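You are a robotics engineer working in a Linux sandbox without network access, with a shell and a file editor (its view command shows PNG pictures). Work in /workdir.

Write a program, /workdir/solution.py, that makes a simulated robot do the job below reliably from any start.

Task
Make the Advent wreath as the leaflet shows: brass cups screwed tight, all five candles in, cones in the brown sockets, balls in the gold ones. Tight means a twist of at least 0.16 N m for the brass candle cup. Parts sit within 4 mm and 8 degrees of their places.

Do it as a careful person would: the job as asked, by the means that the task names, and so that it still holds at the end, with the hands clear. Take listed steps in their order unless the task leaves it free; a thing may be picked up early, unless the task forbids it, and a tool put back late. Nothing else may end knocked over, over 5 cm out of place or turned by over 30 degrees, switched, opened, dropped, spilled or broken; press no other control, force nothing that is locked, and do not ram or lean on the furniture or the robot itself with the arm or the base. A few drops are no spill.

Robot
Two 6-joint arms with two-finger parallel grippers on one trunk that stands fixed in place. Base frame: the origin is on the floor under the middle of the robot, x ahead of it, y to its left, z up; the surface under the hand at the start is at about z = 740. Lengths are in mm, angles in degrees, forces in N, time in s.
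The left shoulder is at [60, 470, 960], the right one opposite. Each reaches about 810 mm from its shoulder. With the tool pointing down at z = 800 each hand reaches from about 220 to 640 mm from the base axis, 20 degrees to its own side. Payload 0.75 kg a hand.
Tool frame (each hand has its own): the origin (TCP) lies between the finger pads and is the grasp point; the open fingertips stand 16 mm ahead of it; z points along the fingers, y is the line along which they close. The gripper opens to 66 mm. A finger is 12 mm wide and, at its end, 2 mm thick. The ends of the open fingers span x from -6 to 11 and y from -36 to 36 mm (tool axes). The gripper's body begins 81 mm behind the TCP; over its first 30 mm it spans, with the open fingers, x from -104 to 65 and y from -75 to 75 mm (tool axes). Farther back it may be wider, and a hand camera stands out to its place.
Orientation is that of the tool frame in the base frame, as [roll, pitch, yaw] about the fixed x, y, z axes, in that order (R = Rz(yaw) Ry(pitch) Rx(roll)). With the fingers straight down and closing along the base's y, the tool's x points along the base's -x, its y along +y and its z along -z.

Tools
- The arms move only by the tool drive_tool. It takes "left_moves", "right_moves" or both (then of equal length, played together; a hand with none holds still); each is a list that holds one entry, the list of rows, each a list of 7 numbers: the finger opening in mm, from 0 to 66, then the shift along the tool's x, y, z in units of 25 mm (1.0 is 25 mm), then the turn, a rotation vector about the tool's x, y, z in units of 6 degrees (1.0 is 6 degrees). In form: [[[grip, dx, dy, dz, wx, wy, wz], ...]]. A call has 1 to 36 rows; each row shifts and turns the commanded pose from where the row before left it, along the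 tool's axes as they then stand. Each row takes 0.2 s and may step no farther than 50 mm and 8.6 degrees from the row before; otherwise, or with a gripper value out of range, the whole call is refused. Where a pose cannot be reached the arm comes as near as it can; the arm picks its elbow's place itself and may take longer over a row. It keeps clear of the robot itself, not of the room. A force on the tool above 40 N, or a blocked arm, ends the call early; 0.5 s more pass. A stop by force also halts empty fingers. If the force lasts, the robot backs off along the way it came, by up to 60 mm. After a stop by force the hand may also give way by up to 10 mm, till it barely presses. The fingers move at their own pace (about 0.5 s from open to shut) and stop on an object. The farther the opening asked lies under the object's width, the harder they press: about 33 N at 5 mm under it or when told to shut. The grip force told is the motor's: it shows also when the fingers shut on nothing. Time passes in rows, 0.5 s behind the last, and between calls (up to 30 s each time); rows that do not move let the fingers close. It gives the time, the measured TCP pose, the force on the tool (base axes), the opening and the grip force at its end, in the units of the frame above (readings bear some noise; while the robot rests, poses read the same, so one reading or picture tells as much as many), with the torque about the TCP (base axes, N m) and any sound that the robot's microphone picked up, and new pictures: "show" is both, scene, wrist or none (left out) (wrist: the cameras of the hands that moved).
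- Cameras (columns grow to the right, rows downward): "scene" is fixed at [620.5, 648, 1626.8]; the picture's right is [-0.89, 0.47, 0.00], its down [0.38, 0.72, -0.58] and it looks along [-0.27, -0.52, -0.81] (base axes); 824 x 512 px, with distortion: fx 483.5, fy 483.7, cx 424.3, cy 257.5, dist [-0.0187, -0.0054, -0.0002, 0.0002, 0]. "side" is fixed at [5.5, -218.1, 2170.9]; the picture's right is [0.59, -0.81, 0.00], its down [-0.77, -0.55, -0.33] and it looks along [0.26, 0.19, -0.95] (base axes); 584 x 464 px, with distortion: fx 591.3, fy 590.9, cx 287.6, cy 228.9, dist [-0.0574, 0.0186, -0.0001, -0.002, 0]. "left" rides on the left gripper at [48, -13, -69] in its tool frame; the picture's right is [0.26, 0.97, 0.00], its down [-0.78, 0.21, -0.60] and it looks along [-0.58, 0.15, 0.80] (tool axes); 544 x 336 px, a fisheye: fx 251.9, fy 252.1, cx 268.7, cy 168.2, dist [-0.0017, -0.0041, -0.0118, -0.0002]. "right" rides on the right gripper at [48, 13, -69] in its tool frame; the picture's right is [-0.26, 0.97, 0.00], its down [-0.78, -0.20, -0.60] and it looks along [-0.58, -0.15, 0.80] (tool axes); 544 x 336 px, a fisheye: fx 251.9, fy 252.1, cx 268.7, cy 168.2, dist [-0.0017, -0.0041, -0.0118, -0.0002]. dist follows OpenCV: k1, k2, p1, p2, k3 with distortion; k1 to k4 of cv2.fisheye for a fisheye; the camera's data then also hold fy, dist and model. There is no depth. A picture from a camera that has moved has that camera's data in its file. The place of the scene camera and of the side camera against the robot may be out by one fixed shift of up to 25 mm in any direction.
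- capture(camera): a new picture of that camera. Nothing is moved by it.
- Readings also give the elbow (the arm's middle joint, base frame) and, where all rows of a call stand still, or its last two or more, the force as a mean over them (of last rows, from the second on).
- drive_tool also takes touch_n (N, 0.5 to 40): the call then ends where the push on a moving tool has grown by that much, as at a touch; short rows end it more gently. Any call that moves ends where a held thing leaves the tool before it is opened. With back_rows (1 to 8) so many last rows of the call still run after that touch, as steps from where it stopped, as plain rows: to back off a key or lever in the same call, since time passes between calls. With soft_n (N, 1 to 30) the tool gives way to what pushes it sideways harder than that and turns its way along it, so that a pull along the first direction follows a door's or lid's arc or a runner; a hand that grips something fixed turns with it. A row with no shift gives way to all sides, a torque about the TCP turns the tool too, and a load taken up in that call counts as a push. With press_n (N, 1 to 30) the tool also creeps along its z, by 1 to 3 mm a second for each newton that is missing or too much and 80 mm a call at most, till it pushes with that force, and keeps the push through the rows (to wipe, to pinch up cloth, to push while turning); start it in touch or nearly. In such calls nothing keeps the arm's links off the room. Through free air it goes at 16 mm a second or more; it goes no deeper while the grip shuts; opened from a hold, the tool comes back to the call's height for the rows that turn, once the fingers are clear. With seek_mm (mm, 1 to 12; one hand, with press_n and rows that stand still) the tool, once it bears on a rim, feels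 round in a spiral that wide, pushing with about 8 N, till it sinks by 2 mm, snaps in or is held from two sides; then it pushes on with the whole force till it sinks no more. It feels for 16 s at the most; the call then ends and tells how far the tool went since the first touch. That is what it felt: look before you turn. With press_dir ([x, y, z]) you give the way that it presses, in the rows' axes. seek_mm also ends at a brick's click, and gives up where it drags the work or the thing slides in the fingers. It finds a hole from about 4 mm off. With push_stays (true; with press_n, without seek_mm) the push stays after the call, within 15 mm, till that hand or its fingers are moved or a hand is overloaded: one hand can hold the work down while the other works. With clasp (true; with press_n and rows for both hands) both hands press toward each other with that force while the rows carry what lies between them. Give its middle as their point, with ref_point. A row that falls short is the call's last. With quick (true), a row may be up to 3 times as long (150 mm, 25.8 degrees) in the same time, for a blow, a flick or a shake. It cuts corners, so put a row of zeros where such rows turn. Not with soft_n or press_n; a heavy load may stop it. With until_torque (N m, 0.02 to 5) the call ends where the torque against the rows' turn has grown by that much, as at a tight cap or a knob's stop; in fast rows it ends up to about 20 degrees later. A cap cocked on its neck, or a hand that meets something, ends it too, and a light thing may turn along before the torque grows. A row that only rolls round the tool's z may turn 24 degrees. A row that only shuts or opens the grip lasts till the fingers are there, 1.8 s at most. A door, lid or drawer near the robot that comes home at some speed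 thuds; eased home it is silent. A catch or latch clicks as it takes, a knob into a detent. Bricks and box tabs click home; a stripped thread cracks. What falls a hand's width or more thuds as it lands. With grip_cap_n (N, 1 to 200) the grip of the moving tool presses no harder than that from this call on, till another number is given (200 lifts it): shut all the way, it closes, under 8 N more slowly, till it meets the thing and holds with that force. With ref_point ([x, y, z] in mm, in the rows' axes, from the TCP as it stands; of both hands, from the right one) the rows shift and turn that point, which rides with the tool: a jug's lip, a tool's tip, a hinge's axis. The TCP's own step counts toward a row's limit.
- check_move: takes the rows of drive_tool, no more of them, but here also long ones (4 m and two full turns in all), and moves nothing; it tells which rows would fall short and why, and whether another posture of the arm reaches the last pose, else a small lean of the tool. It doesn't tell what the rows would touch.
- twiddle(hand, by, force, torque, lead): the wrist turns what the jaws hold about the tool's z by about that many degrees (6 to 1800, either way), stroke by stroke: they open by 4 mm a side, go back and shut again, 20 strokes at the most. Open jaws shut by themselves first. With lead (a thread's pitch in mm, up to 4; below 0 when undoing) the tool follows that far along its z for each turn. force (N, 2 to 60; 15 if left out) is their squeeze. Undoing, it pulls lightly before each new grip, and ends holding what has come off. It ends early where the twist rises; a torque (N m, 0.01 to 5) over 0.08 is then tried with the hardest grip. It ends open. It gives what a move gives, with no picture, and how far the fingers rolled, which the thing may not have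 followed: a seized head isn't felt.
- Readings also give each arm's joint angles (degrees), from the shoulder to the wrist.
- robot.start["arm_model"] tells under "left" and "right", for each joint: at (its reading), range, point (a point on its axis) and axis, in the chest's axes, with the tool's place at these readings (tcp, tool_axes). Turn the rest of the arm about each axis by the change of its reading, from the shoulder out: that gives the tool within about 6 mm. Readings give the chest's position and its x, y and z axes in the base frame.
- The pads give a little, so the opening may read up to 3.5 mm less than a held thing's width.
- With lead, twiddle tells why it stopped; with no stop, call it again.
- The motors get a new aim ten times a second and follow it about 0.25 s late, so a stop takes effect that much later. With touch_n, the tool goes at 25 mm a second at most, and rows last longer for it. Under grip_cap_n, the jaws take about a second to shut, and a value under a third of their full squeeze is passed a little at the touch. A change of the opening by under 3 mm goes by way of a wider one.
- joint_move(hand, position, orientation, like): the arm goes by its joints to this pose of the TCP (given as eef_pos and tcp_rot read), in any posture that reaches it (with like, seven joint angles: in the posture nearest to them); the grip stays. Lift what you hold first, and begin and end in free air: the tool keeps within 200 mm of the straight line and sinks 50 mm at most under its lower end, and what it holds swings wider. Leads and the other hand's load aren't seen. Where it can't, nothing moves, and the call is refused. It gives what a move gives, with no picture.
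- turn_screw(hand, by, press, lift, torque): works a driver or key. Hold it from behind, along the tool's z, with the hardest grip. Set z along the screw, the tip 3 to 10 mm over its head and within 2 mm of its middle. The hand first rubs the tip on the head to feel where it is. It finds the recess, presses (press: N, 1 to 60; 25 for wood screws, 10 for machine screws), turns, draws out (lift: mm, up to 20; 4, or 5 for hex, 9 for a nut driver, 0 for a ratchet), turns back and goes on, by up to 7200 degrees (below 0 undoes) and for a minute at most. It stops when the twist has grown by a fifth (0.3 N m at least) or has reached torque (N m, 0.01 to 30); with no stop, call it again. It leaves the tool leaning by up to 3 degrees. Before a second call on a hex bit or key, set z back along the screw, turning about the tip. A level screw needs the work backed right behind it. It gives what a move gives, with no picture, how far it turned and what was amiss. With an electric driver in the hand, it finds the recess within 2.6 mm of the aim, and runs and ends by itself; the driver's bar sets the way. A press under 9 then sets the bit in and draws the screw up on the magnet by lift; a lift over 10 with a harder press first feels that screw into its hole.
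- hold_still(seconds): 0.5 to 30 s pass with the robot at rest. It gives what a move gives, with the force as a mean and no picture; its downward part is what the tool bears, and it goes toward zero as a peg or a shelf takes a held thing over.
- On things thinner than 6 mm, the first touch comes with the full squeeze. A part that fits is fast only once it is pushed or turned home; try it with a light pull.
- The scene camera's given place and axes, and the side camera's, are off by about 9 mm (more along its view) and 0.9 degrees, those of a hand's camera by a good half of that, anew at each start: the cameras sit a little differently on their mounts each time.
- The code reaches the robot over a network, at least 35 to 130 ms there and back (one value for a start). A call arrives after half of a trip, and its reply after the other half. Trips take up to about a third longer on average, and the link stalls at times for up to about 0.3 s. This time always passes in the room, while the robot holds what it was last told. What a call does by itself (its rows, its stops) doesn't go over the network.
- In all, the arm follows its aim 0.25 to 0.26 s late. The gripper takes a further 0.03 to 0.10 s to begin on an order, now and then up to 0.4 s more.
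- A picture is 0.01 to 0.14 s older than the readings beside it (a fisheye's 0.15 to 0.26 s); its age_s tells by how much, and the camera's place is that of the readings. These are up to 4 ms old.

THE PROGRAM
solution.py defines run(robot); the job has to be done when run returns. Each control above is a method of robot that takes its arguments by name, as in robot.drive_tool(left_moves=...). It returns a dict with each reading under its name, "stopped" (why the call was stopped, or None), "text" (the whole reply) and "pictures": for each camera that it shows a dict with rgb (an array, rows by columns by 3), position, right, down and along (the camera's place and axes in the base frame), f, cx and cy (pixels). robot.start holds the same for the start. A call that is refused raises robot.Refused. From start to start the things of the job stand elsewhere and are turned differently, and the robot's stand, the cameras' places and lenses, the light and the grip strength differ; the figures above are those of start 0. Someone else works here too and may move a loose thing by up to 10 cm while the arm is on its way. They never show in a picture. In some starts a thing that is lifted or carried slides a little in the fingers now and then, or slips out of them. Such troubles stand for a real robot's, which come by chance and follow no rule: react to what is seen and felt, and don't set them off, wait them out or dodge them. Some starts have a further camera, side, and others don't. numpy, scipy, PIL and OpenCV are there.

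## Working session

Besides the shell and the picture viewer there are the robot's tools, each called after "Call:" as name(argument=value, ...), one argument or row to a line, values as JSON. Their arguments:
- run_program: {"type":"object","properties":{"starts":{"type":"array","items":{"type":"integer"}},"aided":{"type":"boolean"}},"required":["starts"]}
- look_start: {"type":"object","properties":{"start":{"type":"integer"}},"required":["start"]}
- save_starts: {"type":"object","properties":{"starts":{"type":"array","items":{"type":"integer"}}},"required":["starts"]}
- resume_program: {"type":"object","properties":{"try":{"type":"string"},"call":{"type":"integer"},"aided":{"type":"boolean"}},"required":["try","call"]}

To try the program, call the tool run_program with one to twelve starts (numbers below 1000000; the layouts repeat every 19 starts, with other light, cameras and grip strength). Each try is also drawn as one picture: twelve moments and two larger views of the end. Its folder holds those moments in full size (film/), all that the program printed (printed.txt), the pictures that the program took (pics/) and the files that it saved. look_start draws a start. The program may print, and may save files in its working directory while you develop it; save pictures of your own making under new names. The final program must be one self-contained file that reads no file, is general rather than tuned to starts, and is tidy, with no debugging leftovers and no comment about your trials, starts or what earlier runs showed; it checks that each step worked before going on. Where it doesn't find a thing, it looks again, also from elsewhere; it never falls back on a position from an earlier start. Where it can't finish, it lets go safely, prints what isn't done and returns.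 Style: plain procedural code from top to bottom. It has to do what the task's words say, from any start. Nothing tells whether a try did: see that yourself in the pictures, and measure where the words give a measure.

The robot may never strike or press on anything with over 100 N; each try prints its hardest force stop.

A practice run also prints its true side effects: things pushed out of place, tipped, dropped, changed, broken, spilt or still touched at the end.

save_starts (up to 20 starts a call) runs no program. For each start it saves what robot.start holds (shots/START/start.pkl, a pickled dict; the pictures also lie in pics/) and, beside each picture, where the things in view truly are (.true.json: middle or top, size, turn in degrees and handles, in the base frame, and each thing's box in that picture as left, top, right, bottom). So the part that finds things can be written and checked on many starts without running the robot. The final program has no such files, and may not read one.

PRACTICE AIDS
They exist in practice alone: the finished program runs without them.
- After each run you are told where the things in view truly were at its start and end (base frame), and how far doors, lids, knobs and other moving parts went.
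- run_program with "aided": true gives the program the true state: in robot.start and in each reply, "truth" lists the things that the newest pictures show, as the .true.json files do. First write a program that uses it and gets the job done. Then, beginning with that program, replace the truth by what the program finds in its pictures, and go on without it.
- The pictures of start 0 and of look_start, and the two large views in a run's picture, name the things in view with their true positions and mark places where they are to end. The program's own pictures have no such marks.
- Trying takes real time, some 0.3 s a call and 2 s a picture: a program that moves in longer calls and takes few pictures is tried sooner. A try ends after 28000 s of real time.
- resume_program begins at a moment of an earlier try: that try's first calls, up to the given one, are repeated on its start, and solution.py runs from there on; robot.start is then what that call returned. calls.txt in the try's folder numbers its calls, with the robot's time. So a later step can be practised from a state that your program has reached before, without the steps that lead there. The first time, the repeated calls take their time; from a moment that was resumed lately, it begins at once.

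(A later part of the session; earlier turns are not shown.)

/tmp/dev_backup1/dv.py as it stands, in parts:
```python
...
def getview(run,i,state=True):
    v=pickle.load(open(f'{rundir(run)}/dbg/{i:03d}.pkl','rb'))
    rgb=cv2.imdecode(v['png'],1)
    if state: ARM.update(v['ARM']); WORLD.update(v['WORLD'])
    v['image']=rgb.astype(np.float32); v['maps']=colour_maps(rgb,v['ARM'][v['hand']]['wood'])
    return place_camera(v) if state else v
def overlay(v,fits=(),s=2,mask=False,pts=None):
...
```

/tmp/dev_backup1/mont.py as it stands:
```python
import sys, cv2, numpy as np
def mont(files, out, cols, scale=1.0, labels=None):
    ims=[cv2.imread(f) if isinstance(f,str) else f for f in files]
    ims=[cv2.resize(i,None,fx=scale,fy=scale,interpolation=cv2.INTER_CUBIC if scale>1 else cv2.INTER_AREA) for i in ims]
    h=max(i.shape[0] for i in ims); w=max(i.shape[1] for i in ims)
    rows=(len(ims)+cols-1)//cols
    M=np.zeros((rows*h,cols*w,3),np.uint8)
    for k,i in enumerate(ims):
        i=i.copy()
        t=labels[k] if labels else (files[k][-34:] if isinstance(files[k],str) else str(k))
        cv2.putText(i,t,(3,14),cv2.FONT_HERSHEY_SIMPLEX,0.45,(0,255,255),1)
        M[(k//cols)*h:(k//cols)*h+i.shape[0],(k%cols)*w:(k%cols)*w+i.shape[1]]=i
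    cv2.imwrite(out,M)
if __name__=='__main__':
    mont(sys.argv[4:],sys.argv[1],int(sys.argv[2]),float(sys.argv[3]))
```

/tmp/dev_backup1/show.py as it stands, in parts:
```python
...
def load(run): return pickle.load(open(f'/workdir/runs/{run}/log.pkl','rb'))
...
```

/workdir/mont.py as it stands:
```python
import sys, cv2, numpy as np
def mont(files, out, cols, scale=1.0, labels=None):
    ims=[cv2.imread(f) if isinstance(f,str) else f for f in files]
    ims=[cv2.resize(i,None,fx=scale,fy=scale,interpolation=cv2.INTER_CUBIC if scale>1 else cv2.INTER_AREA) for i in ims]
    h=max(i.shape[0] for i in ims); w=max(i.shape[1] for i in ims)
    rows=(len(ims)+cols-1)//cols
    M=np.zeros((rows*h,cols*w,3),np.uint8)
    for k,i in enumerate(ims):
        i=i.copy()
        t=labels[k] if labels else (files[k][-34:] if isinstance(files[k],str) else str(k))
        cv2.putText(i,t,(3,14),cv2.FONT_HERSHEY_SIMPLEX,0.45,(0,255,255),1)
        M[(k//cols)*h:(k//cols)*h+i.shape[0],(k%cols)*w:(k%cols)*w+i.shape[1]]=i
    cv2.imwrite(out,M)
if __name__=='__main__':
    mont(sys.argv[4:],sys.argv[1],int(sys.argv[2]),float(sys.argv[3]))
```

```bash
cd /workdir/dev; cat p1_base.py p2_motion.py p9_debug.py
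```

```text
"""Assemble the Advent wreath in the leaflet's order: cups, pillar, cones, balls, red candles.

Lengths are in mm. Each arm first calibrates itself and its camera against the ring;
after that every grasp and insertion is aimed by fitting outlines in the wrist pictures.
"""
import cv2
import numpy as np
from scipy.optimize import least_squares
from scipy.spatial.distance import cdist
from scipy.spatial.transform import Rotation

# ---------------------------------------------------------------- geometry

TABLE = 740.0
# The robot's platform, and the half width and the top of each arm's foot on it.
PLATFORM_EDGE, PLATFORM_TOP = 181.0, 835.0
FOOT_SIZE, FOOT_TOP = 76.0, 985.0
UP = np.array([0.0, 0.0, 1.0])
SIDE = {"left": 1.0, "right": -1.0}
OTHER = {"left": "right", "right": "left"}
UPPER_ARM, ELBOW_STEP, FOREARM, HAND_LENGTH = 300.0, 59.55, 300.0, 199.8
JOINT_LOW = np.radians([-170, -100, 24, -170, -100, -170])
JOINT_HIGH = np.radians([170, 67, 172, 170, 122, 170])
OPEN = 66.0

ARM = {}      # per hand: readings, command, calibration, what it holds
WORLD = {}    # the robot and all that is known about the table


class Trouble(Exception):
    """A step did not work; the caller may look again and retry."""


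def unit(v):
    return v / (np.linalg.norm(v, axis=-1, keepdims=True) + 1e-12)


def rot_y(a):
    c, s = np.cos(a), np.sin(a)
    return np.array([[c, 0, s], [0, 1, 0], [-s, 0, c]])


def rot_z(a):
    c, s = np.cos(a), np.sin(a)
    return np.array([[c, -s, 0], [s, c, 0], [0, 0, 1]])


def from_vector(v):
    return cv2.Rodrigues(np.asarray(v, float))[0]


def to_vector(R):
    return Rotation.from_matrix(R).as_rotvec()


def pointing(yaw, pitch=0.0):
    """Tool axes: fingers down, leaning forward by pitch toward the direction yaw (degrees)."""
    return rot_z(np.radians(yaw)) @ rot_y(np.radians(180.0 - pitch))


def shoulder(hand):
    return np.array([60.0, 470.0 * SIDE[hand], 960.0])


def bearing(hand, point):
    d = np.asarray(point, float)[:2] - shoulder(hand)[:2]
    return np.degrees(np.arctan2(d[1], d[0]))


def chain(hand, q):
    """Tool place and axes, and each joint's place and axis."""
    R1 = rot_z(q[0])
    R2 = R1 @ rot_y(q[1])
    R3 = R2 @ rot_y(q[2])
    R4 = R3 @ rot_z(q[3])
    R5 = R4 @ rot_y(q[4])
    R6 = R5 @ rot_z(q[5])
    base = shoulder(hand)
    elbow = base + R2 @ [ELBOW_STEP, 0, UPPER_ARM]
    wrist = elbow + FOREARM * R3[:, 2]
    places = np.array([base, base, elbow, wrist, wrist, wrist])
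    axes = np.array([UP, R2[:, 1], R3[:, 1], R4[:, 2], R5[:, 1], R6[:, 2]])
    return wrist + HAND_LENGTH * R6[:, 2], R6, places, axes


def forward(hand, q):
    return chain(hand, q)[:2]


def jacobian(hand, q, point=None):
    p, _, places, axes = chain(hand, q)
    return np.vstack([np.cross(axes, (p if point is None else point) - places).T, axes.T])


def inverse(hand, p, R):
    """Joint angles for a tool pose (elbow up, wrist bent down), or None if out of reach."""
    w = p - HAND_LENGTH * R[:, 2] - shoulder(hand)
    reach = np.hypot(w[0], w[1])
    link, step = np.hypot(ELBOW_STEP, UPPER_ARM), np.arctan2(ELBOW_STEP, UPPER_ARM)
    cosine = (w @ w - link ** 2 - FOREARM ** 2) / (2 * link * FOREARM)
    if abs(cosine) > 1:
        return None
    bend = np.arccos(cosine)
    waist = np.arctan2(w[1], w[0])
    lean = np.arctan2(reach, w[2]) - np.arctan2(FOREARM * np.sin(bend), link + FOREARM * np.cos(bend)) - step
    M = (rot_z(waist) @ rot_y(lean + bend + step)).T @ R
    return np.array([waist, lean, bend + step, np.arctan2(M[1, 2], M[0, 2]),
                     np.arccos(np.clip(M[2, 2], -1, 1)), np.arctan2(M[2, 1], -M[2, 0])])


def joints_for(hand, p, R):
    """The motor angles that truly put the tool at this pose, or None if the arm cannot."""
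    q = inverse(hand, np.asarray(p, float), R)
    if q is None:
        return None
    q = q - ARM[hand]["offset"]
    return q if np.all(q > JOINT_LOW) and np.all(q < JOINT_HIGH) else None


# ---------------------------------------------------------------- motion

# Friction: a moving joint comes to rest this far behind its aim.
LAG = np.radians([0.32, 0.66, 0.48, 0.10, 0.12, 0.25])


def read_pose(reply, hand):
    return (np.array(reply[hand + "_eef_pos"], float),
            Rotation.from_euler("xyz", reply[hand + "_tcp_rot"], degrees=True).as_matrix())


def note(reply):
    """Take over a reply's readings; the finely read tool pose sharpens the joint angles."""
    for hand, arm in ARM.items():
        if hand + "_eef_pos" not in reply:
            continue
        s = -SIDE[hand]
        q = np.radians(np.array(reply[hand + "_joint angles"], float)[[0, 1, 3, 4, 5, 6]]) * [s, 1, 1, s, 1, s]
        p, R = read_pose(reply, hand)
        p0, R0 = forward(hand, q)
        weight = np.array([10.0] * 3 + [1200.0] * 3)
        J = jacobian(hand, q) * weight[:, None]
        error = np.r_[p - p0, to_vector(R @ R0.T)] * weight
        arm["q"] = q + np.linalg.solve(J.T @ J + 600.0 ** 2 * np.eye(6), J.T @ error)
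        arm["p"], arm["R"] = forward(hand, arm["q"] + arm["offset"])
        arm["readings"] = list(reply[hand + "_joint angles"])
        arm["width"] = reply[hand + "_grip_width"]
        arm["squeeze"] = reply[hand + "_gripper_force"]
        arm["wrench"] = np.r_[reply[hand + "_ft_force"], reply[hand + "_wrist_torque"]]
    return reply


def droop(hand, q):
    """How far each joint settles beyond its command: the arm's weight, and a part learned on the way."""
    elbow, wrist = (chain(hand, q)[2][2:4] - shoulder(hand)) @ radial(q[0])
    return np.radians([0, (wrist + 0.6 * elbow) / 485, (wrist - elbow) / 540, 0, 0.07, 0]) + ARM[hand]["bias"]


def drive(hand, aims, grip=None, rest=0, **options):
    """Play a list of joint aims as rows of the drive tool; returns why it stopped early, or None."""
    arm = ARM[hand]
    if grip is not None:
        arm["grip"] = float(np.clip(grip, 0, OPEN))
    p0, R0 = forward(hand, arm["command"])
    rows = []
    for q in aims:
        arm["command"] = q - droop(hand, q)
        p1, R1 = forward(hand, arm["command"])
        turn = to_vector(R0.T @ R1)
        n = int(max(np.linalg.norm(p1 - p0) / 45, np.degrees(np.linalg.norm(turn)) / 8)) + 1
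        for k in range(n):
            shift = (R0 @ from_vector(turn * k / n)).T @ (p1 - p0) / n
            rows.append([arm["grip"], *(shift / 25).tolist(), *(np.degrees(turn) / n / 6).tolist()])
        p0, R0 = p1, R1
    rows += [[arm["grip"], 0, 0, 0, 0, 0, 0]] * rest
    for first in range(0, len(rows), 36):
        reply = note(WORLD["robot"].drive_tool(**{hand + "_moves": [rows[first:first + 36]]}, **options))
        if reply["stopped"] or "out of reach" in reply["text"]:
            arm.update(command=arm["q"].copy(), adrift=True)
            if arm["held"] and "left the tool" in reply["text"]:
                arm["held"] = None
                raise Trouble("a part slipped out of the %s hand" % hand)
            return reply["stopped"] or "out of reach"
    return None


def anchor(hand):
    """In free air, give the arm an absolute command where it is, so that later rows start from a known one."""
    arm = ARM[hand]
    command = arm["q"] - droop(hand, arm["q"])
    p, R = forward(hand, command)
    try:
        note(WORLD["robot"].joint_move(hand=hand, position=p.tolist(), like=arm["readings"],
                                       orientation=Rotation.from_matrix(R).as_euler("xyz", degrees=True).tolist()))
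        arm.update(command=command, adrift=False)
    except WORLD["robot"].Refused:
        pass


def follow(hand, path, grip=None, **options):
    """Move the joints through these angles, leading each by its friction lag."""
    arm = ARM[hand]
    aims, lead, last, run = [], np.zeros(6), arm["q"], np.zeros(6)
    for q in path:
        moving = np.abs(q - last) > np.radians(0.06)
        run = np.where(moving, run * (run * (q - last) > 0) + q - last, run)
        lead, last = np.sign(run) * LAG, np.where(moving, q, last)
        aims.append(q + lead)
    stopped = drive(hand, aims, grip, **options)
    if path and not stopped:
        DEBUG('   follow', hand, np.degrees(arm["q"] - path[-1]), np.sign(run) * (np.abs(run) > np.radians(1.5)), np.degrees(arm["bias"]))
        arm["bias"] += 0.2 * np.clip(arm["q"] - path[-1], -0.01, 0.01) * (np.abs(run) > np.radians(1.5)) * (not arm["adrift"])
    return stopped


def reachable(hand, p, R):
    q = joints_for(hand, p, R)
    if q is None:
        raise Trouble("the %s hand cannot reach %s" % (hand, np.round(p)))
    return q


def here(hand):
    return ARM[hand]["p"].copy(), ARM[hand]["R"].copy()


def move(hand, p, R, step=30.0):
    """Take the tool along a straight line to a pose."""
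    p0, R0 = here(hand)
    turn = to_vector(R0.T @ R)
    n = int(max(np.linalg.norm(p - p0) / step, np.degrees(np.linalg.norm(turn)) / 6)) + 1
    return follow(hand, [reachable(hand, p0 + (p - p0) * s, R0 @ from_vector(turn * s)) for s in np.arange(1, n + 1) / n])


def tip_at(hand, tip):
    return ARM[hand]["p"] + ARM[hand]["R"] @ tip


def nudge(hand, tip, target, height=1.0, step=6.0, push=0.0):
    """A slow, short move of a point of the tool, the shoulder pushing so many mm further down.
    Waist and elbow stick and slip, so they are left at rest."""
    arm = ARM[hand]
    start = tip_at(hand, tip)
    free = [1, 3, 4] if abs(target[2] - start[2]) > height else [3, 4]
    n = int(np.linalg.norm(target - start) / step) + 1
    q, aims = arm["q"].copy(), []
    for k in range(1, n + 1):
        for _ in range(2):
            p, R = forward(hand, q + arm["offset"])
            J = jacobian(hand, q + arm["offset"], p + R @ tip)[:len(free), free]
            miss = start + (target - start) * k / n - p - R @ tip
            q[free] += np.linalg.solve(J.T @ J + 100 * np.eye(len(free)), J.T @ miss[:len(free)])
        aims.append(q + np.sign(q - arm["q"]) * LAG)
    aims[-1][1] += push / np.linalg.norm((start - shoulder(hand))[:2])
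    return drive(hand, aims)


def settle(hand, tip, target, across=1.0, height=1.5, tries=4):
    """Nudge until that point of the tool has arrived."""
    for _ in range(tries):
        miss = target - tip_at(hand, tip)
        DEBUG('   miss', miss)
        if np.hypot(miss[0], miss[1]) < across and abs(miss[2]) < height:
            return
        if np.hypot(miss[0], miss[1]) > 4.5:
            move(hand, ARM[hand]["p"] + miss, ARM[hand]["R"], step=10)
        else:
            nudge(hand, tip, target, height)


def set_grip(hand, width):
    return drive(hand, [], width, rest=1)


def roll(hand, degrees, per_row, **options):
    """Turn the wrist alone, clockwise as the hand sees it; returns why it stopped early, or None."""
    arm = ARM[hand]
    n = int(abs(degrees) / per_row) + 1
    reply = note(WORLD["robot"].drive_tool(**{hand + "_moves": [[[arm["grip"], 0, 0, 0, 0, 0, degrees / n / 6]] * n]},
                                           **options))
    arm["command"] = arm["command"] + np.radians([0, 0, 0, 0, 0, degrees])
    if reply["stopped"]:
        arm.update(command=arm["q"].copy(), adrift=True)
    return reply["stopped"]


def between(hand, q0, q1):
    """Joint angles evenly from one posture to another, in steps of about one drive row."""
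    (p0, _), (p1, _) = forward(hand, q0), forward(hand, q1)
    n = int(max(np.linalg.norm(p1 - p0) / 36, np.degrees(np.abs(q1 - q0).max()) / 6)) + 1
    return [q0 + (q1 - q0) * k / n for k in range(1, n + 1)]


def swing(hand, p, R):
    """Go straight in joint space to a pose; only for use above everything on the table."""
    goal = joints_for(hand, p, R)
    if goal is None or follow(hand, between(hand, ARM[hand]["q"], goal)):
        raise Trouble("the %s hand did not get to %s" % (hand, np.round(p)))


def parking(hand):
    return np.array([250.0, 400 * SIDE[hand], 1030]), pointing(-20 * SIDE[hand])


# ---------------------------------------------------------------- debugging (not in the final program)
import pickle as _pickle, os as _os, time as _time
np.set_printoptions(suppress=True, linewidth=220, precision=2)
_N = [0]
_LOG = [None]
def DEBUG(*args):
    import copy
    if _LOG[0] is None: _LOG[0] = open('debug.txt', 'a', buffering=1)
    out = []; view = None; fits = []
    for a in args:
        if isinstance(a, dict) and 'image' in a: view = a
        elif isinstance(a, dict) and 'good' in a:
            fits.append(a); out.append('[n%d s%.2f p%s sp%s]' % (a['count'], a['share'], a['p'].round(1), a['spread'][:3].round(1)))
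        elif isinstance(a, (float, np.floating)): out.append('%.2f' % a)
        else: out.append(str(a))
    tag = ''
    if view is not None:
        if 'id' not in view:
            _N[0] += 1; view['id'] = _N[0]
        _os.makedirs('dbg', exist_ok=True)
        keep = {k: v for k, v in view.items() if k not in ('maps', 'free', 'depth', 'image')}
        keep['png'] = cv2.imencode('.png', view['image'].astype(np.uint8))[1]
        keep['fits'] = view['fits'] = view.get('fits', []) + [{k: f[k] for k in ('uv', 'good', 'p', 'R')} for f in fits]
        keep['ARM'] = copy.deepcopy({h: {k: v for k, v in a.items() if k != 'view'} for h, a in ARM.items()}); keep['WORLD'] = copy.deepcopy({k: v for k, v in WORLD.items() if k != 'robot'})
        keep['text'] = ' '.join(out)[:60]
        _pickle.dump(keep, open('dbg/%03d.pkl' % view['id'], 'wb')); tag = '#%d' % view['id']
    rb = WORLD.get('robot')
    _LOG[0].write('c%d t%.0f %s %s\n' % (getattr(rb, 'n', 0), getattr(rb, 't', 0), tag, ' '.join(out)))

class Spy:
    def __init__(self, robot):
        self.robot = robot; self.start = robot.start; self.Refused = robot.Refused; self.n = 0; self.t = 0; self.truth = robot.start.get('truth')
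        self.f = open('replies.txt', 'a', buffering=1); self.raw = open('raw.pkl', 'ab')
        self.no = int(_os.getcwd().split('start')[-1]); self.rng = np.random.default_rng(self.no)
        try: self.drops = list(eval(open('/workdir/dev/drops.txt').read()).get(self.no, ()))
        except Exception: self.drops = []
    def inject(self, fn, k):
        hand = 'left' if 'left_moves' in k else 'right'; rows = k[hand + '_moves'][0]; held = ARM[hand]['held']
        if not (held and held['kind'] in self.drops and len(rows) > 5 and rows[0][0] == 0 and len(k) == 1 and max(abs(r[1]) + abs(r[2]) for r in rows) > 0.5 and self.rng.random() < 0.6): return None
        self.drops.remove(held['kind']); n = int(self.rng.integers(0, len(rows) - 1))
        fn(**{hand + '_moves': [rows[:n] + [[66] + r[1:] for r in rows[n:n + 2]] + [[66, 0, 0, 0, 0, 0, 0]] * 2]})
        r = dict(fn(**{hand + '_moves': [[[0, 0, 0, 0, 0, 0, 0]]]})); r['stopped'] = 'the held thing left the tool'; r['text'] += ' left the tool'
        DEBUG('INJECTED', held['kind'], r[hand + '_eef_pos'])
        return r
    def __getattr__(self, name):
        fn = getattr(self.robot, name)
        def call(**k):
            r = self.inject(fn, k) if name == 'drive_tool' else None
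            r = r or fn(**k); self.n += 1; self.t = r.get('t', self.t); self.last = r
            if r.get('truth'): self.truth = r['truth']
            if name != 'capture':
                _pickle.dump((self.n, name, k, {a: b for a, b in r.items() if a not in ('pictures', 'truth')}, {h: ARM[h].get('command') for h in ARM}), self.raw); self.raw.flush()
            hand = k.get('hand') or ('left' if 'left_moves' in k else 'right')
            extra = [l for l in r['text'].split('\n') if not l.startswith(('t:', 'left_', 'right_', 'chest', 'taken')) and 'joints allow' not in l]
            if name != 'capture':
                self.f.write('c%d t%.1f %s %s %s pos%s F%s T%s g%s/%s %s %s\n' % (self.n, self.t, name, hand, {a: (len(b[0]) if a.endswith('moves') else b) for a, b in k.items() if a != 'hand'},
                    r.get(hand + '_eef_pos'), r.get(hand + '_ft_force'), r.get(hand + '_wrist_torque'), r.get(hand + '_grip_width'), r.get(hand + '_gripper_force'), r.get('stopped') or '', extra or ''))
            return r
        return call

def SOUNDS():
    return [l for l in WORLD['robot'].last['text'].split('\n') if 'sound' in l or 'heard' in l or 'click' in l] or ''
def TRUTH(p, r=25):
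    return [(t['name'][:6], t['centre'], t['yaw'], t['tilt'], t['foot_top_z']) for t in WORLD['robot'].truth or [] if np.linalg.norm((np.array(t['centre']) - p)[:2]) < r or 'ring' in t['name']]

def DEBUG_STEPS():
    try: return eval(open('/workdir/dev/steps.txt').read()).get(int(_os.getcwd().split('start')[-1]), STEPS)
    except Exception: return STEPS
def DEBUG_SKIP():
    return [k for k in STEPS if k not in DEBUG_STEPS()]

def DEBUG_PREPARE():
    rb = WORLD['robot']
    try: kinds = eval(open('/workdir/dev/topple.txt').read()).get(rb.no, ())
    except Exception: kinds = ()
    for kind in kinds:
        try:
            hand, thing, angle, goal = best_route([t for t in loose(kind) if standing(t)], BELONGS[kind])
            pick_up(hand, thing, angle); spots = clear_spots(hand, 90)
            for _ in range(200):
                pt = spots[rb.rng.integers(len(spots))]; axis = tilted(rb.rng.uniform(0, 360), 45 if kind != 'cup' else 60)
                g = new_part(kind, pt + 45 * UP - 40 * axis * [1, 1, 0], axis)
                R = pointing(bearing(hand, pt) + rb.rng.uniform(-90, 90)); p, R = holding(hand, g['p'], R, axis); p, R = holding(hand, g['p'], R, axis)
                q = joints_for(hand, p, R)
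                if q is not None and q[4] > 0.4 and clearance_gauge(hand, 66, held=ARM[hand]['held'])(q) > 15: break
            travel(hand, p, R); ARM[hand]['held'] = None; drive(hand, [ARM[hand]['q']], OPEN, rest=6); rise(hand, 60)
            WORLD['things'].append(resting(kind, pt, np.degrees(np.arctan2(axis[1], axis[0])), 90))
            DEBUG('TOPPLED', kind, pt, axis)
        except (Trouble, TypeError) as e: DEBUG('PREPARE FAILED', e); free_hand(hand)
    if kinds:
        survey(); r = rb.robot.drive_tool(left_moves=[[[OPEN, 0, 0, 0, 0, 0, 0]]], show='scene')
        cv2.imwrite('toppled.png', r['pictures']['scene']['rgb'][:, :, ::-1])
        for t in r['truth']:
            if t['tilt'] > 5: DEBUG('TRUE', t)
```

```bash
cd /workdir/dev; cat lg2 sm dv.py; ls /workdir/runs | tail -30
```

```text
#!/bin/bash
# lg2 RUN from to pattern width
f=/workdir/runs/$1/debug.txt
awk -F'[c ]' -v a=$2 -v b=$3 '$2>=a && $2<=b' $f | grep -E "${4:-TOPP|PREP|TRUE| pick |locate|set down|TROUB|placed|try |gripped|held}" | sed -E "s/np.float64//g; s/ +/ /g; s/\[ /[/g; s/ sp\[[^]]*\]//; s/\('fir wr[^)]*\),? ?//; s/'size.*'yaw'/yaw/; s/'foot_top_z.*//; s/^(c[0-9]+) t[0-9]+/\1/" | cut -c1-${5:-190}
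#!/bin/bash
# sm RUN [extra exclude] [width]: one line per part
./lg $1 " ring |locate|routes|box|leaflet|held|lower|push|stroke${2:+|$2}" 150 | cut -d' ' -f1,3- | sed -E 's/\[\(.fir wr.*//; s/sp\[[^]]*\]//' | awk '{printf "%s; ", $0} /placed|TROUBLE|tight/{print ""}' | sed -E 's/c[0-9]+ try [a-z]+ /t/g; s/c[0-9]+ (gripped|place) /\1 /g' | cut -c1-${3:-330}
import sys,pickle,cv2,numpy as np,glob
import core; from core import *
from mont import mont
def rundir(r): return sorted(glob.glob(f'/workdir/runs/{r}*'))[0]
def getview(run,i,state=True):
    v=pickle.load(open(f'{rundir(run)}/dbg/{i:03d}.pkl','rb'))
    rgb=cv2.imdecode(v['png'],1)
    if state: ARM.update(v['ARM']); WORLD.update(v['WORLD'])
    v['image']=rgb.astype(np.float32); v['maps']=colour_maps(rgb,v['ARM'][v['hand']]['wood'])
    return place_camera(v) if state else v
def overlay(v,fits=(),s=2,mask=False,pts=None):
    im=cv2.resize(v['image'].astype(np.uint8)[:,:,::-1],None,fx=s,fy=s,interpolation=cv2.INTER_CUBIC)
    im=np.ascontiguousarray((255*(im/255.)**.7).astype(np.uint8))
    if mask:
        cs,_=cv2.findContours(cv2.resize(v['free'],None,fx=s,fy=s,interpolation=cv2.INTER_NEAREST),cv2.RETR_LIST,cv2.CHAIN_APPROX_NONE); cv2.drawContours(im,cs,-1,(255,0,255),1)
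    for F in fits:
        for p,g in zip(F['uv'],F['good']): cv2.circle(im,tuple(int(x) for x in np.round((p+.5)*s-.5)),1,(255,255,0) if g else (0,0,255),-1)
    if pts is not None:
        for p in project(v,pts): cv2.circle(im,tuple(int(x) for x in np.round((p+.5)*s-.5)),1,(0,255,0),-1)
    return im
if __name__=='__main__':
    run,cols,s=sys.argv[1],int(sys.argv[2]),float(sys.argv[3]); ims=[];lab=[]
    for a in sys.argv[4:]:
        v=getview(run,int(a.rstrip('mr'))); ims.append(overlay(v,() if a.endswith('r') else v['fits'],s,a.endswith('m'))); lab.append(a+' '+v['text'][:30])
    mont(ims,'/workdir/v/m1.png',cols,1,lab)
019_start29
019_start3
019_start30
019_start31
019_start4
019_start6
019_start7
019_start9
020_start100
020_start101
020_start102
020_start103
020_start104
020_start105
020_start106
020_start107
021_start108
021_start109
021_start110
021_start111
021_start112
021_start113
023_start133
023_start134
023_start135
023_start136
023_start137
023_start138
023_start139
023_start140
```

```bash
cd /workdir/runs; grep -h "TRUE" 023_start13[3-6]/debug.txt | grep -iE "cone|ball" | cut -c1-330; ls ../shots | head -50; python3 - <<'E'
import json,glob
for f in sorted(glob.glob('/workdir/shots/*/pics/*scene*.true.json')):
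    d=json.load(open(f))
    d=d if isinstance(d,list) else d.get('things',d)
    for t in d:
        if isinstance(t,dict) and t.get('tilt',0)>5: print(f.split('/')[3],t['name'],t['centre'],t['tilt'],t['yaw'],t.get('foot_top_z'))
E
```

```text
c221 t337  TRUE {'name': 'gold ball pick', 'centre': [529.0, 210.0, 754.0], 'size': [38.0, 38.0, 67.0], 'yaw': -34.0, 'tilt': 70, 'foot_top_z': [723.0, 784.0]}
c221 t337  TRUE {'name': 'pine cone pick', 'centre': [283.0, 194.0, 760.0], 'size': [34.0, 34.0, 70.0], 'yaw': -70.0, 'tilt': 111, 'foot_top_z': [730.0, 790.0]}
c221 t337  TRUE {'name': 'pine cone pick', 'centre': [409.0, 217.0, 756.0], 'size': [34.0, 34.0, 70.0], 'yaw': -48.0, 'tilt': 86, 'foot_top_z': [730.0, 782.0]}
c221 t337  TRUE {'name': 'gold ball pick', 'centre': [769.0, 331.0, 754.0], 'size': [38.0, 38.0, 67.0], 'yaw': -168.0, 'tilt': 70, 'foot_top_z': [720.0, 788.0]}
c220 t350  TRUE {'name': 'pine cone pick', 'centre': [636.0, 531.0, 756.0], 'size': [34.0, 34.0, 70.0], 'yaw': 155.0, 'tilt': 86, 'foot_top_z': [734.0, 778.0]}
c220 t350  TRUE {'name': 'gold ball pick', 'centre': [362.0, 603.0, 753.0], 'size': [38.0, 38.0, 67.0], 'yaw': 17.0, 'tilt': 71, 'foot_top_z': [718.0, 789.0]}
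c219 t324  TRUE {'name': 'gold ball pick', 'centre': [259.0, 514.0, 754.0], 'size': [38.0, 38.0, 67.0], 'yaw': 27.0, 'tilt': 70, 'foot_top_z': [721.0, 786.0]}
c219 t324  TRUE {'name': 'pine cone pick', 'centre': [639.0, 457.0, 756.0], 'size': [34.0, 34.0, 70.0], 'yaw': 77.0, 'tilt': 86, 'foot_top_z': [730.0, 783.0]}
c218 t327  TRUE {'name': 'pine cone pick', 'centre': [562.0, 415.0, 760.0], 'size': [34.0, 34.0, 70.0], 'yaw': -40.0, 'tilt': 111, 'foot_top_z': [725.0, 794.0]}
c218 t327  TRUE {'name': 'gold ball pick', 'centre': [563.0, 541.0, 754.0], 'size': [38.0, 38.0, 67.0], 'yaw': -162.0, 'tilt': 70, 'foot_top_z': [721.0, 786.0]}
0
1
10
11
12
13
14
15
16
17
18
2
3
4
5
6
7
8
9
5 gold ball pick [317.0, 132.0, 753.0] 70 64.0 [722.0, 785.0]
```

```bash
cd /workdir/dev; ./lg2 023_start133 0 225 "TOPP|PREP|TRUE| pick |TROUB| part " 170; python3 - <<'E'
import json,glob,pickle
import numpy as np
for s in range(19):
    fs=glob.glob(f'/workdir/shots/{s}/pics/*.true.json')
    seen={}
    for f in fs:
        d=json.load(open(f))
        d=d if isinstance(d,list) else d.get('things',d)
        for t in d:
            seen[(t['name'],tuple(t['centre']))]=t
    from collections import Counter
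    print(s,dict(Counter(k[0][:9] for k in seen)),[(k,t['tilt']) for k,t in seen.items() if t['tilt']>3])
E
```

```text
c103 part candle [483.24 -349.1 745.71] [0. 0. 1.] 0.99 0.93
c103 part candle [481.95 -236.86 745.52] [0. 0. 1.] 0.99 0.91
c103 part cup [280.5 -501.76 739.54] [0. 0. 1.] 0.88 0.90
c103 part candle [483.26 -405.02 745.56] [0. 0. 1.] 0.99 0.90
c103 part candle [482.12 -293.3 745.37] [0. 0. 1.] 0.92 0.87
c103 part cup [634.92 -254.61 739.63] [0. 0. 1.] 0.77 0.85
c103 part cone [264.05 457.86 740.54] [0. 0. 1.] 0.78 0.82
c103 part cone [428.29 460.06 740.71] [0. 0. 1.] 0.85 0.81
c103 part cone [224.11 220.49 740.76] [0. 0. 1.] 0.77 0.77
c103 part cone [348.24 249.2 740.12] [0. 0. 1.] 0.76 0.73
c103 part ball [468. 219.21 739.92] [0. 0. 1.] 0.65 0.69
c103 part pillar [377.18 -415.32 739.19] [0. 0. 1.] 0.90 0.68
c103 part cup [405.06 -283.55 739.65] [0. 0. 1.] 0.64 0.68
c103 part ball [488.9 510.88 739.8 ] [0. 0. 1.] 0.64 0.67
c103 part ball [567.75 417.43 740.06] [0. 0. 1.] 0.63 0.66
c103 part ball [583.26 323.08 740.16] [0. 0. 1.] 0.64 0.65
c103 part cup [212.02 -312.51 739.69] [0. 0. 1.] 0.54 0.43
c103 pick right pillar [377.18 -415.32 739.19] [0. 0. 1.] None 10
c117 TOPPLED pillar [320. -360. 740.] [0.31 -0.63 0.71]
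c117 pick right candle [483.26 -405.02 745.56] [0. 0. 1.] None 10
c129 TOPPLED candle [260. -180. 740.] [-0.04 -0.71 0.71]
c130 pick left cone [428.29 460.06 740.71] [0. 0. 1.] None 20
c144 TOPPLED cone [300. 200. 740.] [0.36 0.61 0.71]
c144 pick left ball [583.26 323.08 740.16] [0. 0. 1.] None 20
c159 TOPPLED ball [560. 320. 740.] [-0.11 0.7 0.71]
c160 pick right cup [634.92 -254.61 739.63] [0. 0. 1.] None 12
c177 TOPPLED cup [400. -520. 740.] [0.1 0.86 0.5 ]
c221 part candle [483.02 -349.08 745.59] [0. 0. 1.] 0.97 0.93
c221 part candle [482.46 -293.09 745.41] [0. 0. 1.] 0.99 0.93
c221 part candle [481.86 -237.14 745.62] [0. 0. 1.] 0.99 0.92
c221 part cone [265.14 458.39 740.34] [0. 0. 1.] 0.93 0.92
c221 part cup [280.38 -501.86 739.56] [0. 0. 1.] 0.92 0.90
c221 part cone [223.35 221.76 740.31] [0. 0. 1.] 0.81 0.89
c221 part cup [405.61 -283.63 740.03] [0. 0. 1.] 0.78 0.89
c221 part ball [488.26 510.46 740.05] [0. 0. 1.] 0.74 0.85
c221 part ball [567.44 417.69 740.17] [0. 0. 1.] 0.63 0.65
c221 part candle [226.45 -148.18 751.09] [-0.05 -1. -0.02] 0.70 0.71
c221 part cup [409.39 -538.84 761.89] [0. 0.97 -0.24] 0.60 0.56
c221 part pillar [314. -355.33 758.04] [0.43 -0.9 0.06] 0.61 0.46
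c221 part cup [211.93 -312.85 739.74] [0. 0. 1.] 0.54 0.45
c221 part cone [251.71 180.87 768.6 ] [0.87 0.38 -0.31] 0.43 0.35
c221 part ball [503.48 231.45 741.69] [0.67 -0.65 0.34] 0.39 0.33
c221 part cone [384.33 194.21 741.14] [0.66 0.67 0.34] 0.38 0.28
c221 part ball [736.33 343.89 742.45] [0.86 -0.38 0.34] 0.46 0.25
c221 TRUE {'name': 'gold ball pick', 'centre': [529.0, 210.0, 754.0], yaw: -34.0, 'tilt': 70, 
c221 TRUE {'name': 'pine cone pick', 'centre': [283.0, 194.0, 760.0], yaw: -70.0, 'tilt': 111, 
c221 TRUE {'name': 'red candle', 'centre': [224.0, -219.0, 755.0], yaw: 165.0, 'tilt': 87, 
c221 TRUE {'name': 'pine cone pick', 'centre': [409.0, 217.0, 756.0], yaw: -48.0, 'tilt': 86, 
c221 TRUE {'name': 'gold ball pick', 'centre': [769.0, 331.0, 754.0], yaw: -168.0, 'tilt': 70, 
c221 TRUE {'name': 'white pillar candle', 'centre': [336.0, -400.0, 765.0], yaw: 26.0, 'tilt': 90, 
c221 pick right cup [405.61 -283.63 740.03] [0. 0. 1.] None 0
0 {'fir wreat': 1, 'red candl': 4, 'pine cone': 4, 'gold ball': 4, 'white pil': 1, 'brass can': 2} []
1 {'fir wreat': 1, 'red candl': 4, 'pine cone': 4, 'gold ball': 4, 'white pil': 1, 'brass can': 2} []
2 {'fir wreat': 1, 'red candl': 4, 'pine cone': 4, 'gold ball': 4, 'white pil': 1, 'brass can': 2} []
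3 {'fir wreat': 1, 'red candl': 4, 'pine cone': 4, 'gold ball': 4, 'white pil': 1, 'brass can': 2} []
4 {'fir wreat': 1, 'red candl': 4, 'pine cone': 4, 'gold ball': 4, 'white pil': 1, 'brass can': 2} []
5 {'fir wreat': 1, 'red candl': 4, 'pine cone': 4, 'gold ball': 4, 'white pil': 1, 'brass can': 2} [(('gold ball pick', (317.0, 132.0, 753.0)), 70)]
6 {'fir wreat': 1, 'red candl': 4, 'pine cone': 4, 'gold ball': 4, 'white pil': 1, 'brass can': 2} []
7 {'fir wreat': 1, 'red candl': 4, 'pine cone': 4, 'gold ball': 4, 'white pil': 1, 'brass can': 2} []
8 {'fir wreat': 1, 'red candl': 4, 'pine cone': 4, 'gold ball': 4, 'white pil': 1, 'brass can': 2} []
9 {'fir wreat': 1, 'red candl': 4, 'pine cone': 4, 'gold ball': 4, 'white pil': 1, 'brass can': 2} []
10 {'fir wreat': 1, 'red candl': 4, 'pine cone': 4, 'gold ball': 4, 'white pil': 1, 'brass can': 2} []
11 {'fir wreat': 1, 'red candl': 4, 'pine cone': 4, 'gold ball': 4, 'white pil': 1, 'brass can': 2} []
12 {'fir wreat': 1, 'red candl': 4, 'pine cone': 4, 'gold ball': 4, 'white pil': 1, 'brass can': 2} []
13 {'fir wreat': 1, 'red candl': 4, 'pine cone': 4, 'gold ball': 4, 'white pil': 1, 'brass can': 2} []
14 {'fir wreat': 1, 'red candl': 4, 'pine cone': 4, 'gold ball': 4, 'white pil': 1, 'brass can': 2} []
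15 {'fir wreat': 1, 'red candl': 4, 'pine cone': 4, 'gold ball': 4, 'white pil': 1, 'brass can': 2} []
16 {'fir wreat': 1, 'red candl': 4, 'pine cone': 4, 'gold ball': 4, 'white pil': 1, 'brass can': 2} []
17 {'fir wreat': 1, 'red candl': 4, 'pine cone': 4, 'gold ball': 4, 'white pil': 1, 'brass can': 2} []
18 {'fir wreat': 1, 'red candl': 4, 'pine cone': 4, 'gold ball': 4, 'white pil': 1, 'brass can': 2} []
```

```bash
cd /workdir/dev; for s in 133 134 135 136; do echo == $s; ./lg2 023_start$s 225 3000 "pick left|set down|TROUB|left locate|left held" 200 | grep -B7 -m1 "no room" | cut -c1-230; done
```

```text
== 133
== 134
== 135
c1472 #321 left held ball [n127 s0.64 p[329.6 -104. 783.7]] [127, 130, 130] [28.88 -6.9 43.43] [28.88 -6.9 43.43] [-0.61 0.15 -0.78] 35.20
c1489 pick left ball [537. 144.1 740.74] [0.76 -0.55 0.34] None 90
c1492 #323 left locate ball [n106 s0.66 p[533.6 133.8 741.6]] [537. 144.1 740.74] [0.87 -0.36 0.34]
c1496 #324 left locate ball [n166 s0.66 p[533.5 133.7 743.2]] [533.62 133.85 741.65] [0.88 -0.36 0.33]
c1503 #325 left held ball [n100 s0.48 p[535.9 131.5 790.5]] [-100] [47.48 -11.94 4.3 ] [47.48 -11.94 4.3 ] [-0.97 0.25 0.02] 35.30
c1506 #326 left held ball [n142 s0.85 p[253.4 75.7 801.8]] [-106, -83, -107, -105, -100, -142, -116, -128] SLID [47.48 -11.94 4.3 ] [47.48 -11.94 4.3 ] [-0.97 0.25 0.02] 35.30
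c1509 #327 left held ball [n143 s0.85 p[254.3 78.1 801.5]] [-103, -94, -96, -112, -93, 143, -105, -136] SLID [47.48 -11.94 4.3 ] [42.42 -8.9 -19.7 ] [-0.84 0.19 0.5 ] 35.30
c1509 TROUBLE there is no room on the table
== 136
c944 #173 left held cone [n142 s0.79 p[448.3 71.8 785.2]] [142, 144, 148] [14.49 0.56 41.65] [14.49 0.56 41.65] [-0.36 -0. -0.93] 30.60
c996 pick left cone [568.58 379.37 742.85] [-0.04 0.94 0.34] None 40
c999 #181 left locate cone [n116 s0.70 p[555.2 381. 741.5]] [568.58 379.37 742.85] [0.33 0.88 0.34]
c1003 #182 left locate cone [n151 s0.61 p[549.7 383.2 739.8]] [555.15 381.03 741.52] [0.44 0.83 0.34]
c1008 #183 left held cone [n102 s0.52 p[549.4 383.9 782.3]] [-102] [22.1 19.2 32.85] [22.1 19.2 32.85] [-0.52 -0.48 -0.71] 33.20
c1011 #184 left held cone [n209 s0.90 p[426.9 447.8 786.9]] [-113, -165, -111, -184, -98, 200, -84, 209] SLID [22.1 19.2 32.85] [37.46 17.72 5.12] [-0.89 -0.44 -0.09] 33.30
c1011 TROUBLE the cone cannot be brought to a place
c1014 TROUBLE there is no room on the table
```

```bash
cd /workdir/dev; cat p3_vision.py | sed -n 95,229p; grep -h "locate" ../runs/023_start13[3-6]/debug.txt | grep -E "cone|ball" | grep -vE "\] \[ ?-?0\.[0-1][0-9]? +-?0\.[0-1]?[0-9]? +(1\.|0\.9)" | wc -l
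```

```text
    arm["view"] = make_view(hand, picture, arm["q"], arm["width"])
    return arm["view"]


# ---------------------------------------------------------------- outline fitting

def radial(a):
    return np.stack([np.cos(a), np.sin(a), 0 * a], -1)


def oriented(points, tangents, normals, eye):
    """For edge points, the outward directions square to both the edge and the line of sight."""
    outward = unit(np.cross(points - eye, tangents))
    return points, outward * np.sign((outward * normals).sum(1))[:, None]


def silhouette(profile, eye, step):
    """Outline of a body of revolution; its profile lists (radius, height) from the bottom up."""
    profile = np.array(profile, float)
    away, toward = np.hypot(eye[0], eye[1]) + 1e-6, np.arctan2(eye[1], eye[0])
    d = np.diff(profile, axis=0)
    length = np.hypot(d[:, 0], d[:, 1])
    out, up = d[:, 1] / length, -d[:, 0] / length
    points, tangents, normals = [], [], []
    for i in range(len(d)):
        if abs(out[i]) > 1e-6:
            n = max(1, round(length[i] / step))
            r, z = (profile[i] + np.outer((np.arange(n) + 0.5) / n, d[i])).T
            cosine = (r - up[i] / out[i] * (eye[2] - z)) / away
            seen = np.abs(cosine) < 1
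            for side in (1, -1):
                e = radial(toward + side * np.arccos(cosine[seen]))
                points.append(e * r[seen, None] + np.outer(z[seen], UP))
                tangents.append(e * d[i, 0] + d[i, 1] * UP)
                normals.append(e * out[i] + up[i] * UP)
        if i and d[i - 1, 0] * d[i, 1] > d[i - 1, 1] * d[i, 0]:
            r, z = profile[i]
            n = max(8, int(2 * np.pi * r / step))
            a = (np.arange(n) + 0.5) * 2 * np.pi / n
            facing = [out[k] * (away * np.cos(a) - r) + up[k] * (eye[2] - z) for k in (i - 1, i)]
            e = radial(a[facing[0] * facing[1] < 0] + toward)
            points.append(e * r + z * UP)
            tangents.append(np.cross(UP, e))
            normals.append(e * (out[i] + out[i - 1]) + (up[i] + up[i - 1]) * UP)
    P, M = oriented(np.concatenate(points), np.concatenate(tangents), np.concatenate(normals), eye)
    outer = ~pierces(profile, eye, P + 0.3 * M)
    return P[outer], M[outer]


def pierces(profile, eye, points):
    """Whether the sight lines through these points meet the body of revolution."""
    profile = np.array(profile, float)
    slices = np.concatenate([profile[:-1] + np.diff(profile, axis=0) * s for s in (0, 0.25, 0.5, 0.75)])
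    ray = points - eye
    reach = (slices[:, 1] - eye[2]) / np.where(np.abs(ray[:, 2:]) < 1e-6, 1e-6, ray[:, 2:])
    return ((np.hypot(eye[0] + reach * ray[:, :1], eye[1] + reach * ray[:, 1:2]) < slices[:, 0]) & (reach > 0)).any(1)


def circle(radius, z, eye, step):
    n = max(8, int(2 * np.pi * radius / step))
    e = radial(np.arange(n) * 2 * np.pi / n)
    return oriented(e * radius + z * UP, np.cross(UP, e), e, eye)


def tube(radius, bottom, top):
    return [(0, bottom), (radius, bottom), (radius, top), (0, top)]


def find_edges(view, material, uv, normal, span):
    """Along each normal: where the material ends (pixels from uv), and how clearly; "any" takes any contrast."""
    t = np.arange(-span - 3, span + 3.01, 0.5)
    grid = uv[:, None] + normal[:, None] * t[:, None]
    colour = sample(view["image"], grid, cv2.BORDER_REPLICATE)
    values = np.log(colour + 12) if material == "any" else \
        sample(view["maps"][material], grid, cv2.BORDER_REPLICATE)[..., None]
    total = np.pad(np.cumsum(values, 1), ((0, 0), (1, 0), (0, 0)))
    i = np.arange(6, len(t) - 6)
    drop = (total[:, i] - total[:, i - 5] - total[:, i + 6] + total[:, i + 1]) / 5
    drop = np.linalg.norm(drop, axis=2) / (np.linalg.norm(drop, axis=2) + 0.15) if material == "any" else drop[..., 0]
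    rows = np.arange(len(uv))
    best = np.argmax(drop * (1 - 0.3 * (t[i] / span) ** 2), 1)
    window = colour[rows[:, None], best[:, None] + np.arange(13)]
    contrast = window[:, -3:].mean(1) - window[:, :3].mean(1)
    slope = np.maximum(0, (np.diff(window, axis=1) * contrast[:, None]).sum(2)) ** 2 + 1e-6
    return t[best + 6] + (slope * (np.arange(12) - 5.5) / 2).sum(1) / slope.sum(1), drop[rows, best]


def match_edges(view, edges, p, R, span):
    """Per visible edge point: its miss in pixels, its weight and the miss's rate with the pose."""
    parts = [e for e in edges((view["c"] - p) @ R) if len(e[0])]
    P = p + np.concatenate([e[0] for e in parts]) @ R.T
    M = np.concatenate([e[1] for e in parts]) @ R.T
    material = np.concatenate([[e[2]] * len(e[0]) for e in parts])
    label = np.concatenate([[e[3]] * len(e[0]) for e in parts])
    uv = project(view, P)
    seen = sample(view["free"], uv[None])[0] > 0
    if view["c"][0] < PLATFORM_EDGE:
        x, _, z = view["c"]
        seen &= (P[:, 0] - x) * (z - PLATFORM_TOP) > (z - P[:, 2]) * (PLATFORM_EDGE - x)
    if "depth" in view:
        seen &= sample(view["depth"], uv[None].round())[0] > np.linalg.norm(P - view["c"], axis=1)
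    P, M, material, label, uv = P[seen], M[seen], material[seen], label[seen], uv[seen]
    along = unit(project(view, P + 0.1 * unit(np.cross(M, P - view["c"]))) - uv)
    rate = (project(view, P + 0.1 * M) - uv) / 0.1
    rate -= along * (rate * along).sum(1)[:, None]
    miss, clear = np.zeros(len(P)), np.zeros(len(P))
    for name in set(material):
        m = material == name
        miss[m], clear[m] = find_edges(view, name, uv[m], unit(rate[m]), span)
    J = np.hstack([M, np.cross(P - p, M)]) * np.linalg.norm(rate, axis=1)[:, None]
    return miss, ramp(clear, 0.15, 0.45), J, label, uv


def doubt(place, turn):
    """Information matrix of a pose known to so many mm and degrees, per axis."""
    return np.diag(1 / np.r_[np.ones(3) * place, np.radians(np.ones(3) * turn)] ** 2)


def fit(views, edges, p, R, prior, spans=(10, 6, 4, 3), slack=1.0, centre=None):
    """Move a body until its edges lie on those in the pictures; slack is the model's roughness in pixels."""
    p0, R0 = (p, R) if centre is None else centre
    for span in spans:
        miss, weight, J, label, uv = [np.concatenate(x) for x in zip(*[match_edges(v, edges, p, R, span) for v in views])]
        x, x0 = np.zeros(6), np.r_[p - p0, to_vector(R @ R0.T)]
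        for k in range(5):
            scale = max(0.6 * slack, span / (2 + k))
            w = weight / (1 + ((miss - J @ x) / scale) ** 2) ** 2 / scale ** 2 / 4
            information = J.T @ (J * w[:, None])
            x = np.linalg.solve(information + prior, J.T @ (w * miss) - prior @ x0)
        p, R = p + x[:3], from_vector(x[3:]) @ R
    good = (np.abs(miss - J @ x) < 1.3 * slack) & (weight > 0.3)
    return {"p": p, "R": R, "good": good, "count": int(good.sum()), "share": good.sum() / (len(good) + 1),
            "label": label, "uv": uv, "information": information,
            "spread": np.sqrt(np.diag(np.linalg.inv(information + prior)))}

83
```

```bash
cd /workdir/dev; cat > l1.py <<'E'
import sys,re,glob,pickle
from dv import *
import core
core.DEBUG=lambda *a:None
out=[]
for d in sorted(glob.glob('/workdir/runs/0[12]*')):
    run=d.split('/')[-1]
    if int(run[:3])<17: continue
    try: lines=open(d+'/debug.txt').read().split('\n')
    except: continue
    last=None
    for l in lines:
        m=re.match(r'c(\d+) t\d+\s+pick (\w+) (cone|ball) \[(.*?)\] \[(.*?)\] (\w+) (-?\d+)',l)
        if m:
            ax=np.array(m[5].split(),float); last=(m[3],np.array(m[4].split(),float),ax,int(m[7])) if ax[2]<0.9 else None; k=0
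        m=re.match(r'c(\d+) t\d+ #(\d+) (\w+) locate (cone|ball) \[n(\d+) s([\d.]+)',l)
        if m and last:
            out.append((run,int(m[2]),k,*last)); k+=1
pickle.dump(out,open('/tmp/lying.pkl','wb'))
for o in out:
    if o[2]==0: print(o[0],o[1],o[3],o[4],o[5],o[6])
E
python3 l1.py
```

```text
018_start5 118 ball [313.95 162.13 739.83] [-0.02 -0.94  0.34] 50
018_start7 210 ball [500.77 -57.82 760.01] [-0.14 -0.93  0.35] 40
018_start7 230 ball [ 406.28 -303.88  740.53] [0.41 0.84 0.35] 40
023_start133 143 cone [384.33 194.21 741.14] [0.66 0.67 0.34] 60
023_start133 163 cone [316.37 509.12 740.94] [0.94 0.02 0.34] 60
023_start133 170 cone [251.49 181.42 768.57] [ 0.88  0.37 -0.31] -110
023_start133 174 cone [340.27 534.18 743.02] [ 0.47 -0.81  0.34] 40
023_start133 199 ball [504.17 232.56 741.33] [ 0.66 -0.67  0.34] 75
023_start133 219 ball [525.97 336.78 742.47] [ 0.92 -0.2   0.34] 60
023_start134 161 cone [637.23 502.19 741.18] [-0.08  0.94  0.33] 50
023_start134 181 cone [520.53 332.28 749.28] [ 1.   -0.08  0.05] 90
023_start134 186 cone [560.53 400.   743.02] [0.94 0.   0.34] 60
023_start134 201 cone [575.93 406.06 762.63] [ 0.97 -0.13 -0.2 ] 110
023_start134 206 cone [540.27 425.82 743.02] [0.47 0.81 0.34] 40
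023_start134 221 cone [547.45 436.05 771.14] [ 0.51  0.78 -0.36] -110
023_start134 225 cone [540.27 305.82 743.02] [0.47 0.81 0.34] 40
023_start134 240 cone [579.67 313.63 740.8 ] [-0.28  0.89  0.35] 40
023_start134 255 cone [574.53 313.77 741.69] [-0.2   0.92  0.35] 40
023_start134 270 cone [565.31 311.67 741.02] [0.09 0.94 0.34] 40
023_start134 295 ball [314.5  624.15 739.39] [ 0.93 -0.12  0.36] 40
023_start134 327 ball [518.92 181.83 727.23] [-0.72  0.36  0.59] -60
023_start134 332 ball [560.   505.11 742.58] [-0.   -0.94  0.34] 40
023_start135 169 cone [660.9  463.71 745.48] [-0.94  0.07  0.32] -75
023_start135 173 cone [519.73 534.18 743.02] [-0.47 -0.81  0.34] 50
023_start135 313 ball [268.9  486.16 741.79] [-0.51  0.79  0.33] -110
023_start135 317 ball [337.45 479.06 742.58] [ 0.47 -0.81  0.34] 40
023_start135 323 ball [537.   144.1  740.74] [ 0.76 -0.55  0.34] 90
023_start136 181 cone [568.58 379.37 742.85] [-0.04  0.94  0.34] 40
023_start138 154 ball [314.   162.08 737.77] [-0.02 -0.93  0.36] 50
```

```bash
cd /workdir/dev; cat > l2.py <<'E'
import sys,pickle
from dv import *
import core
core.DEBUG=lambda *a:None
L=[o for o in pickle.load(open('/tmp/lying.pkl','rb')) if o[2]==0]
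ims=[];lab=[]
for o in L[int(sys.argv[1]):int(sys.argv[2])]:
    v=getview(o[0],o[1]); im=overlay(v,v['fits'],2)
    c=v['fits'][-1]['uv'].mean(0)*2; x=int(np.clip(c[0]-150,0,im.shape[1]-300)); y=int(np.clip(c[1]-150,0,im.shape[0]-300))
    ims.append(im[y:y+300,x:x+300]); lab.append('%s #%d %d'%(o[0][-3:],o[1],o[6]))
mont(ims,'/workdir/v/m1.png',6,1,lab)
E
python3 l2.py 0 29
```

```text
(no output)
```

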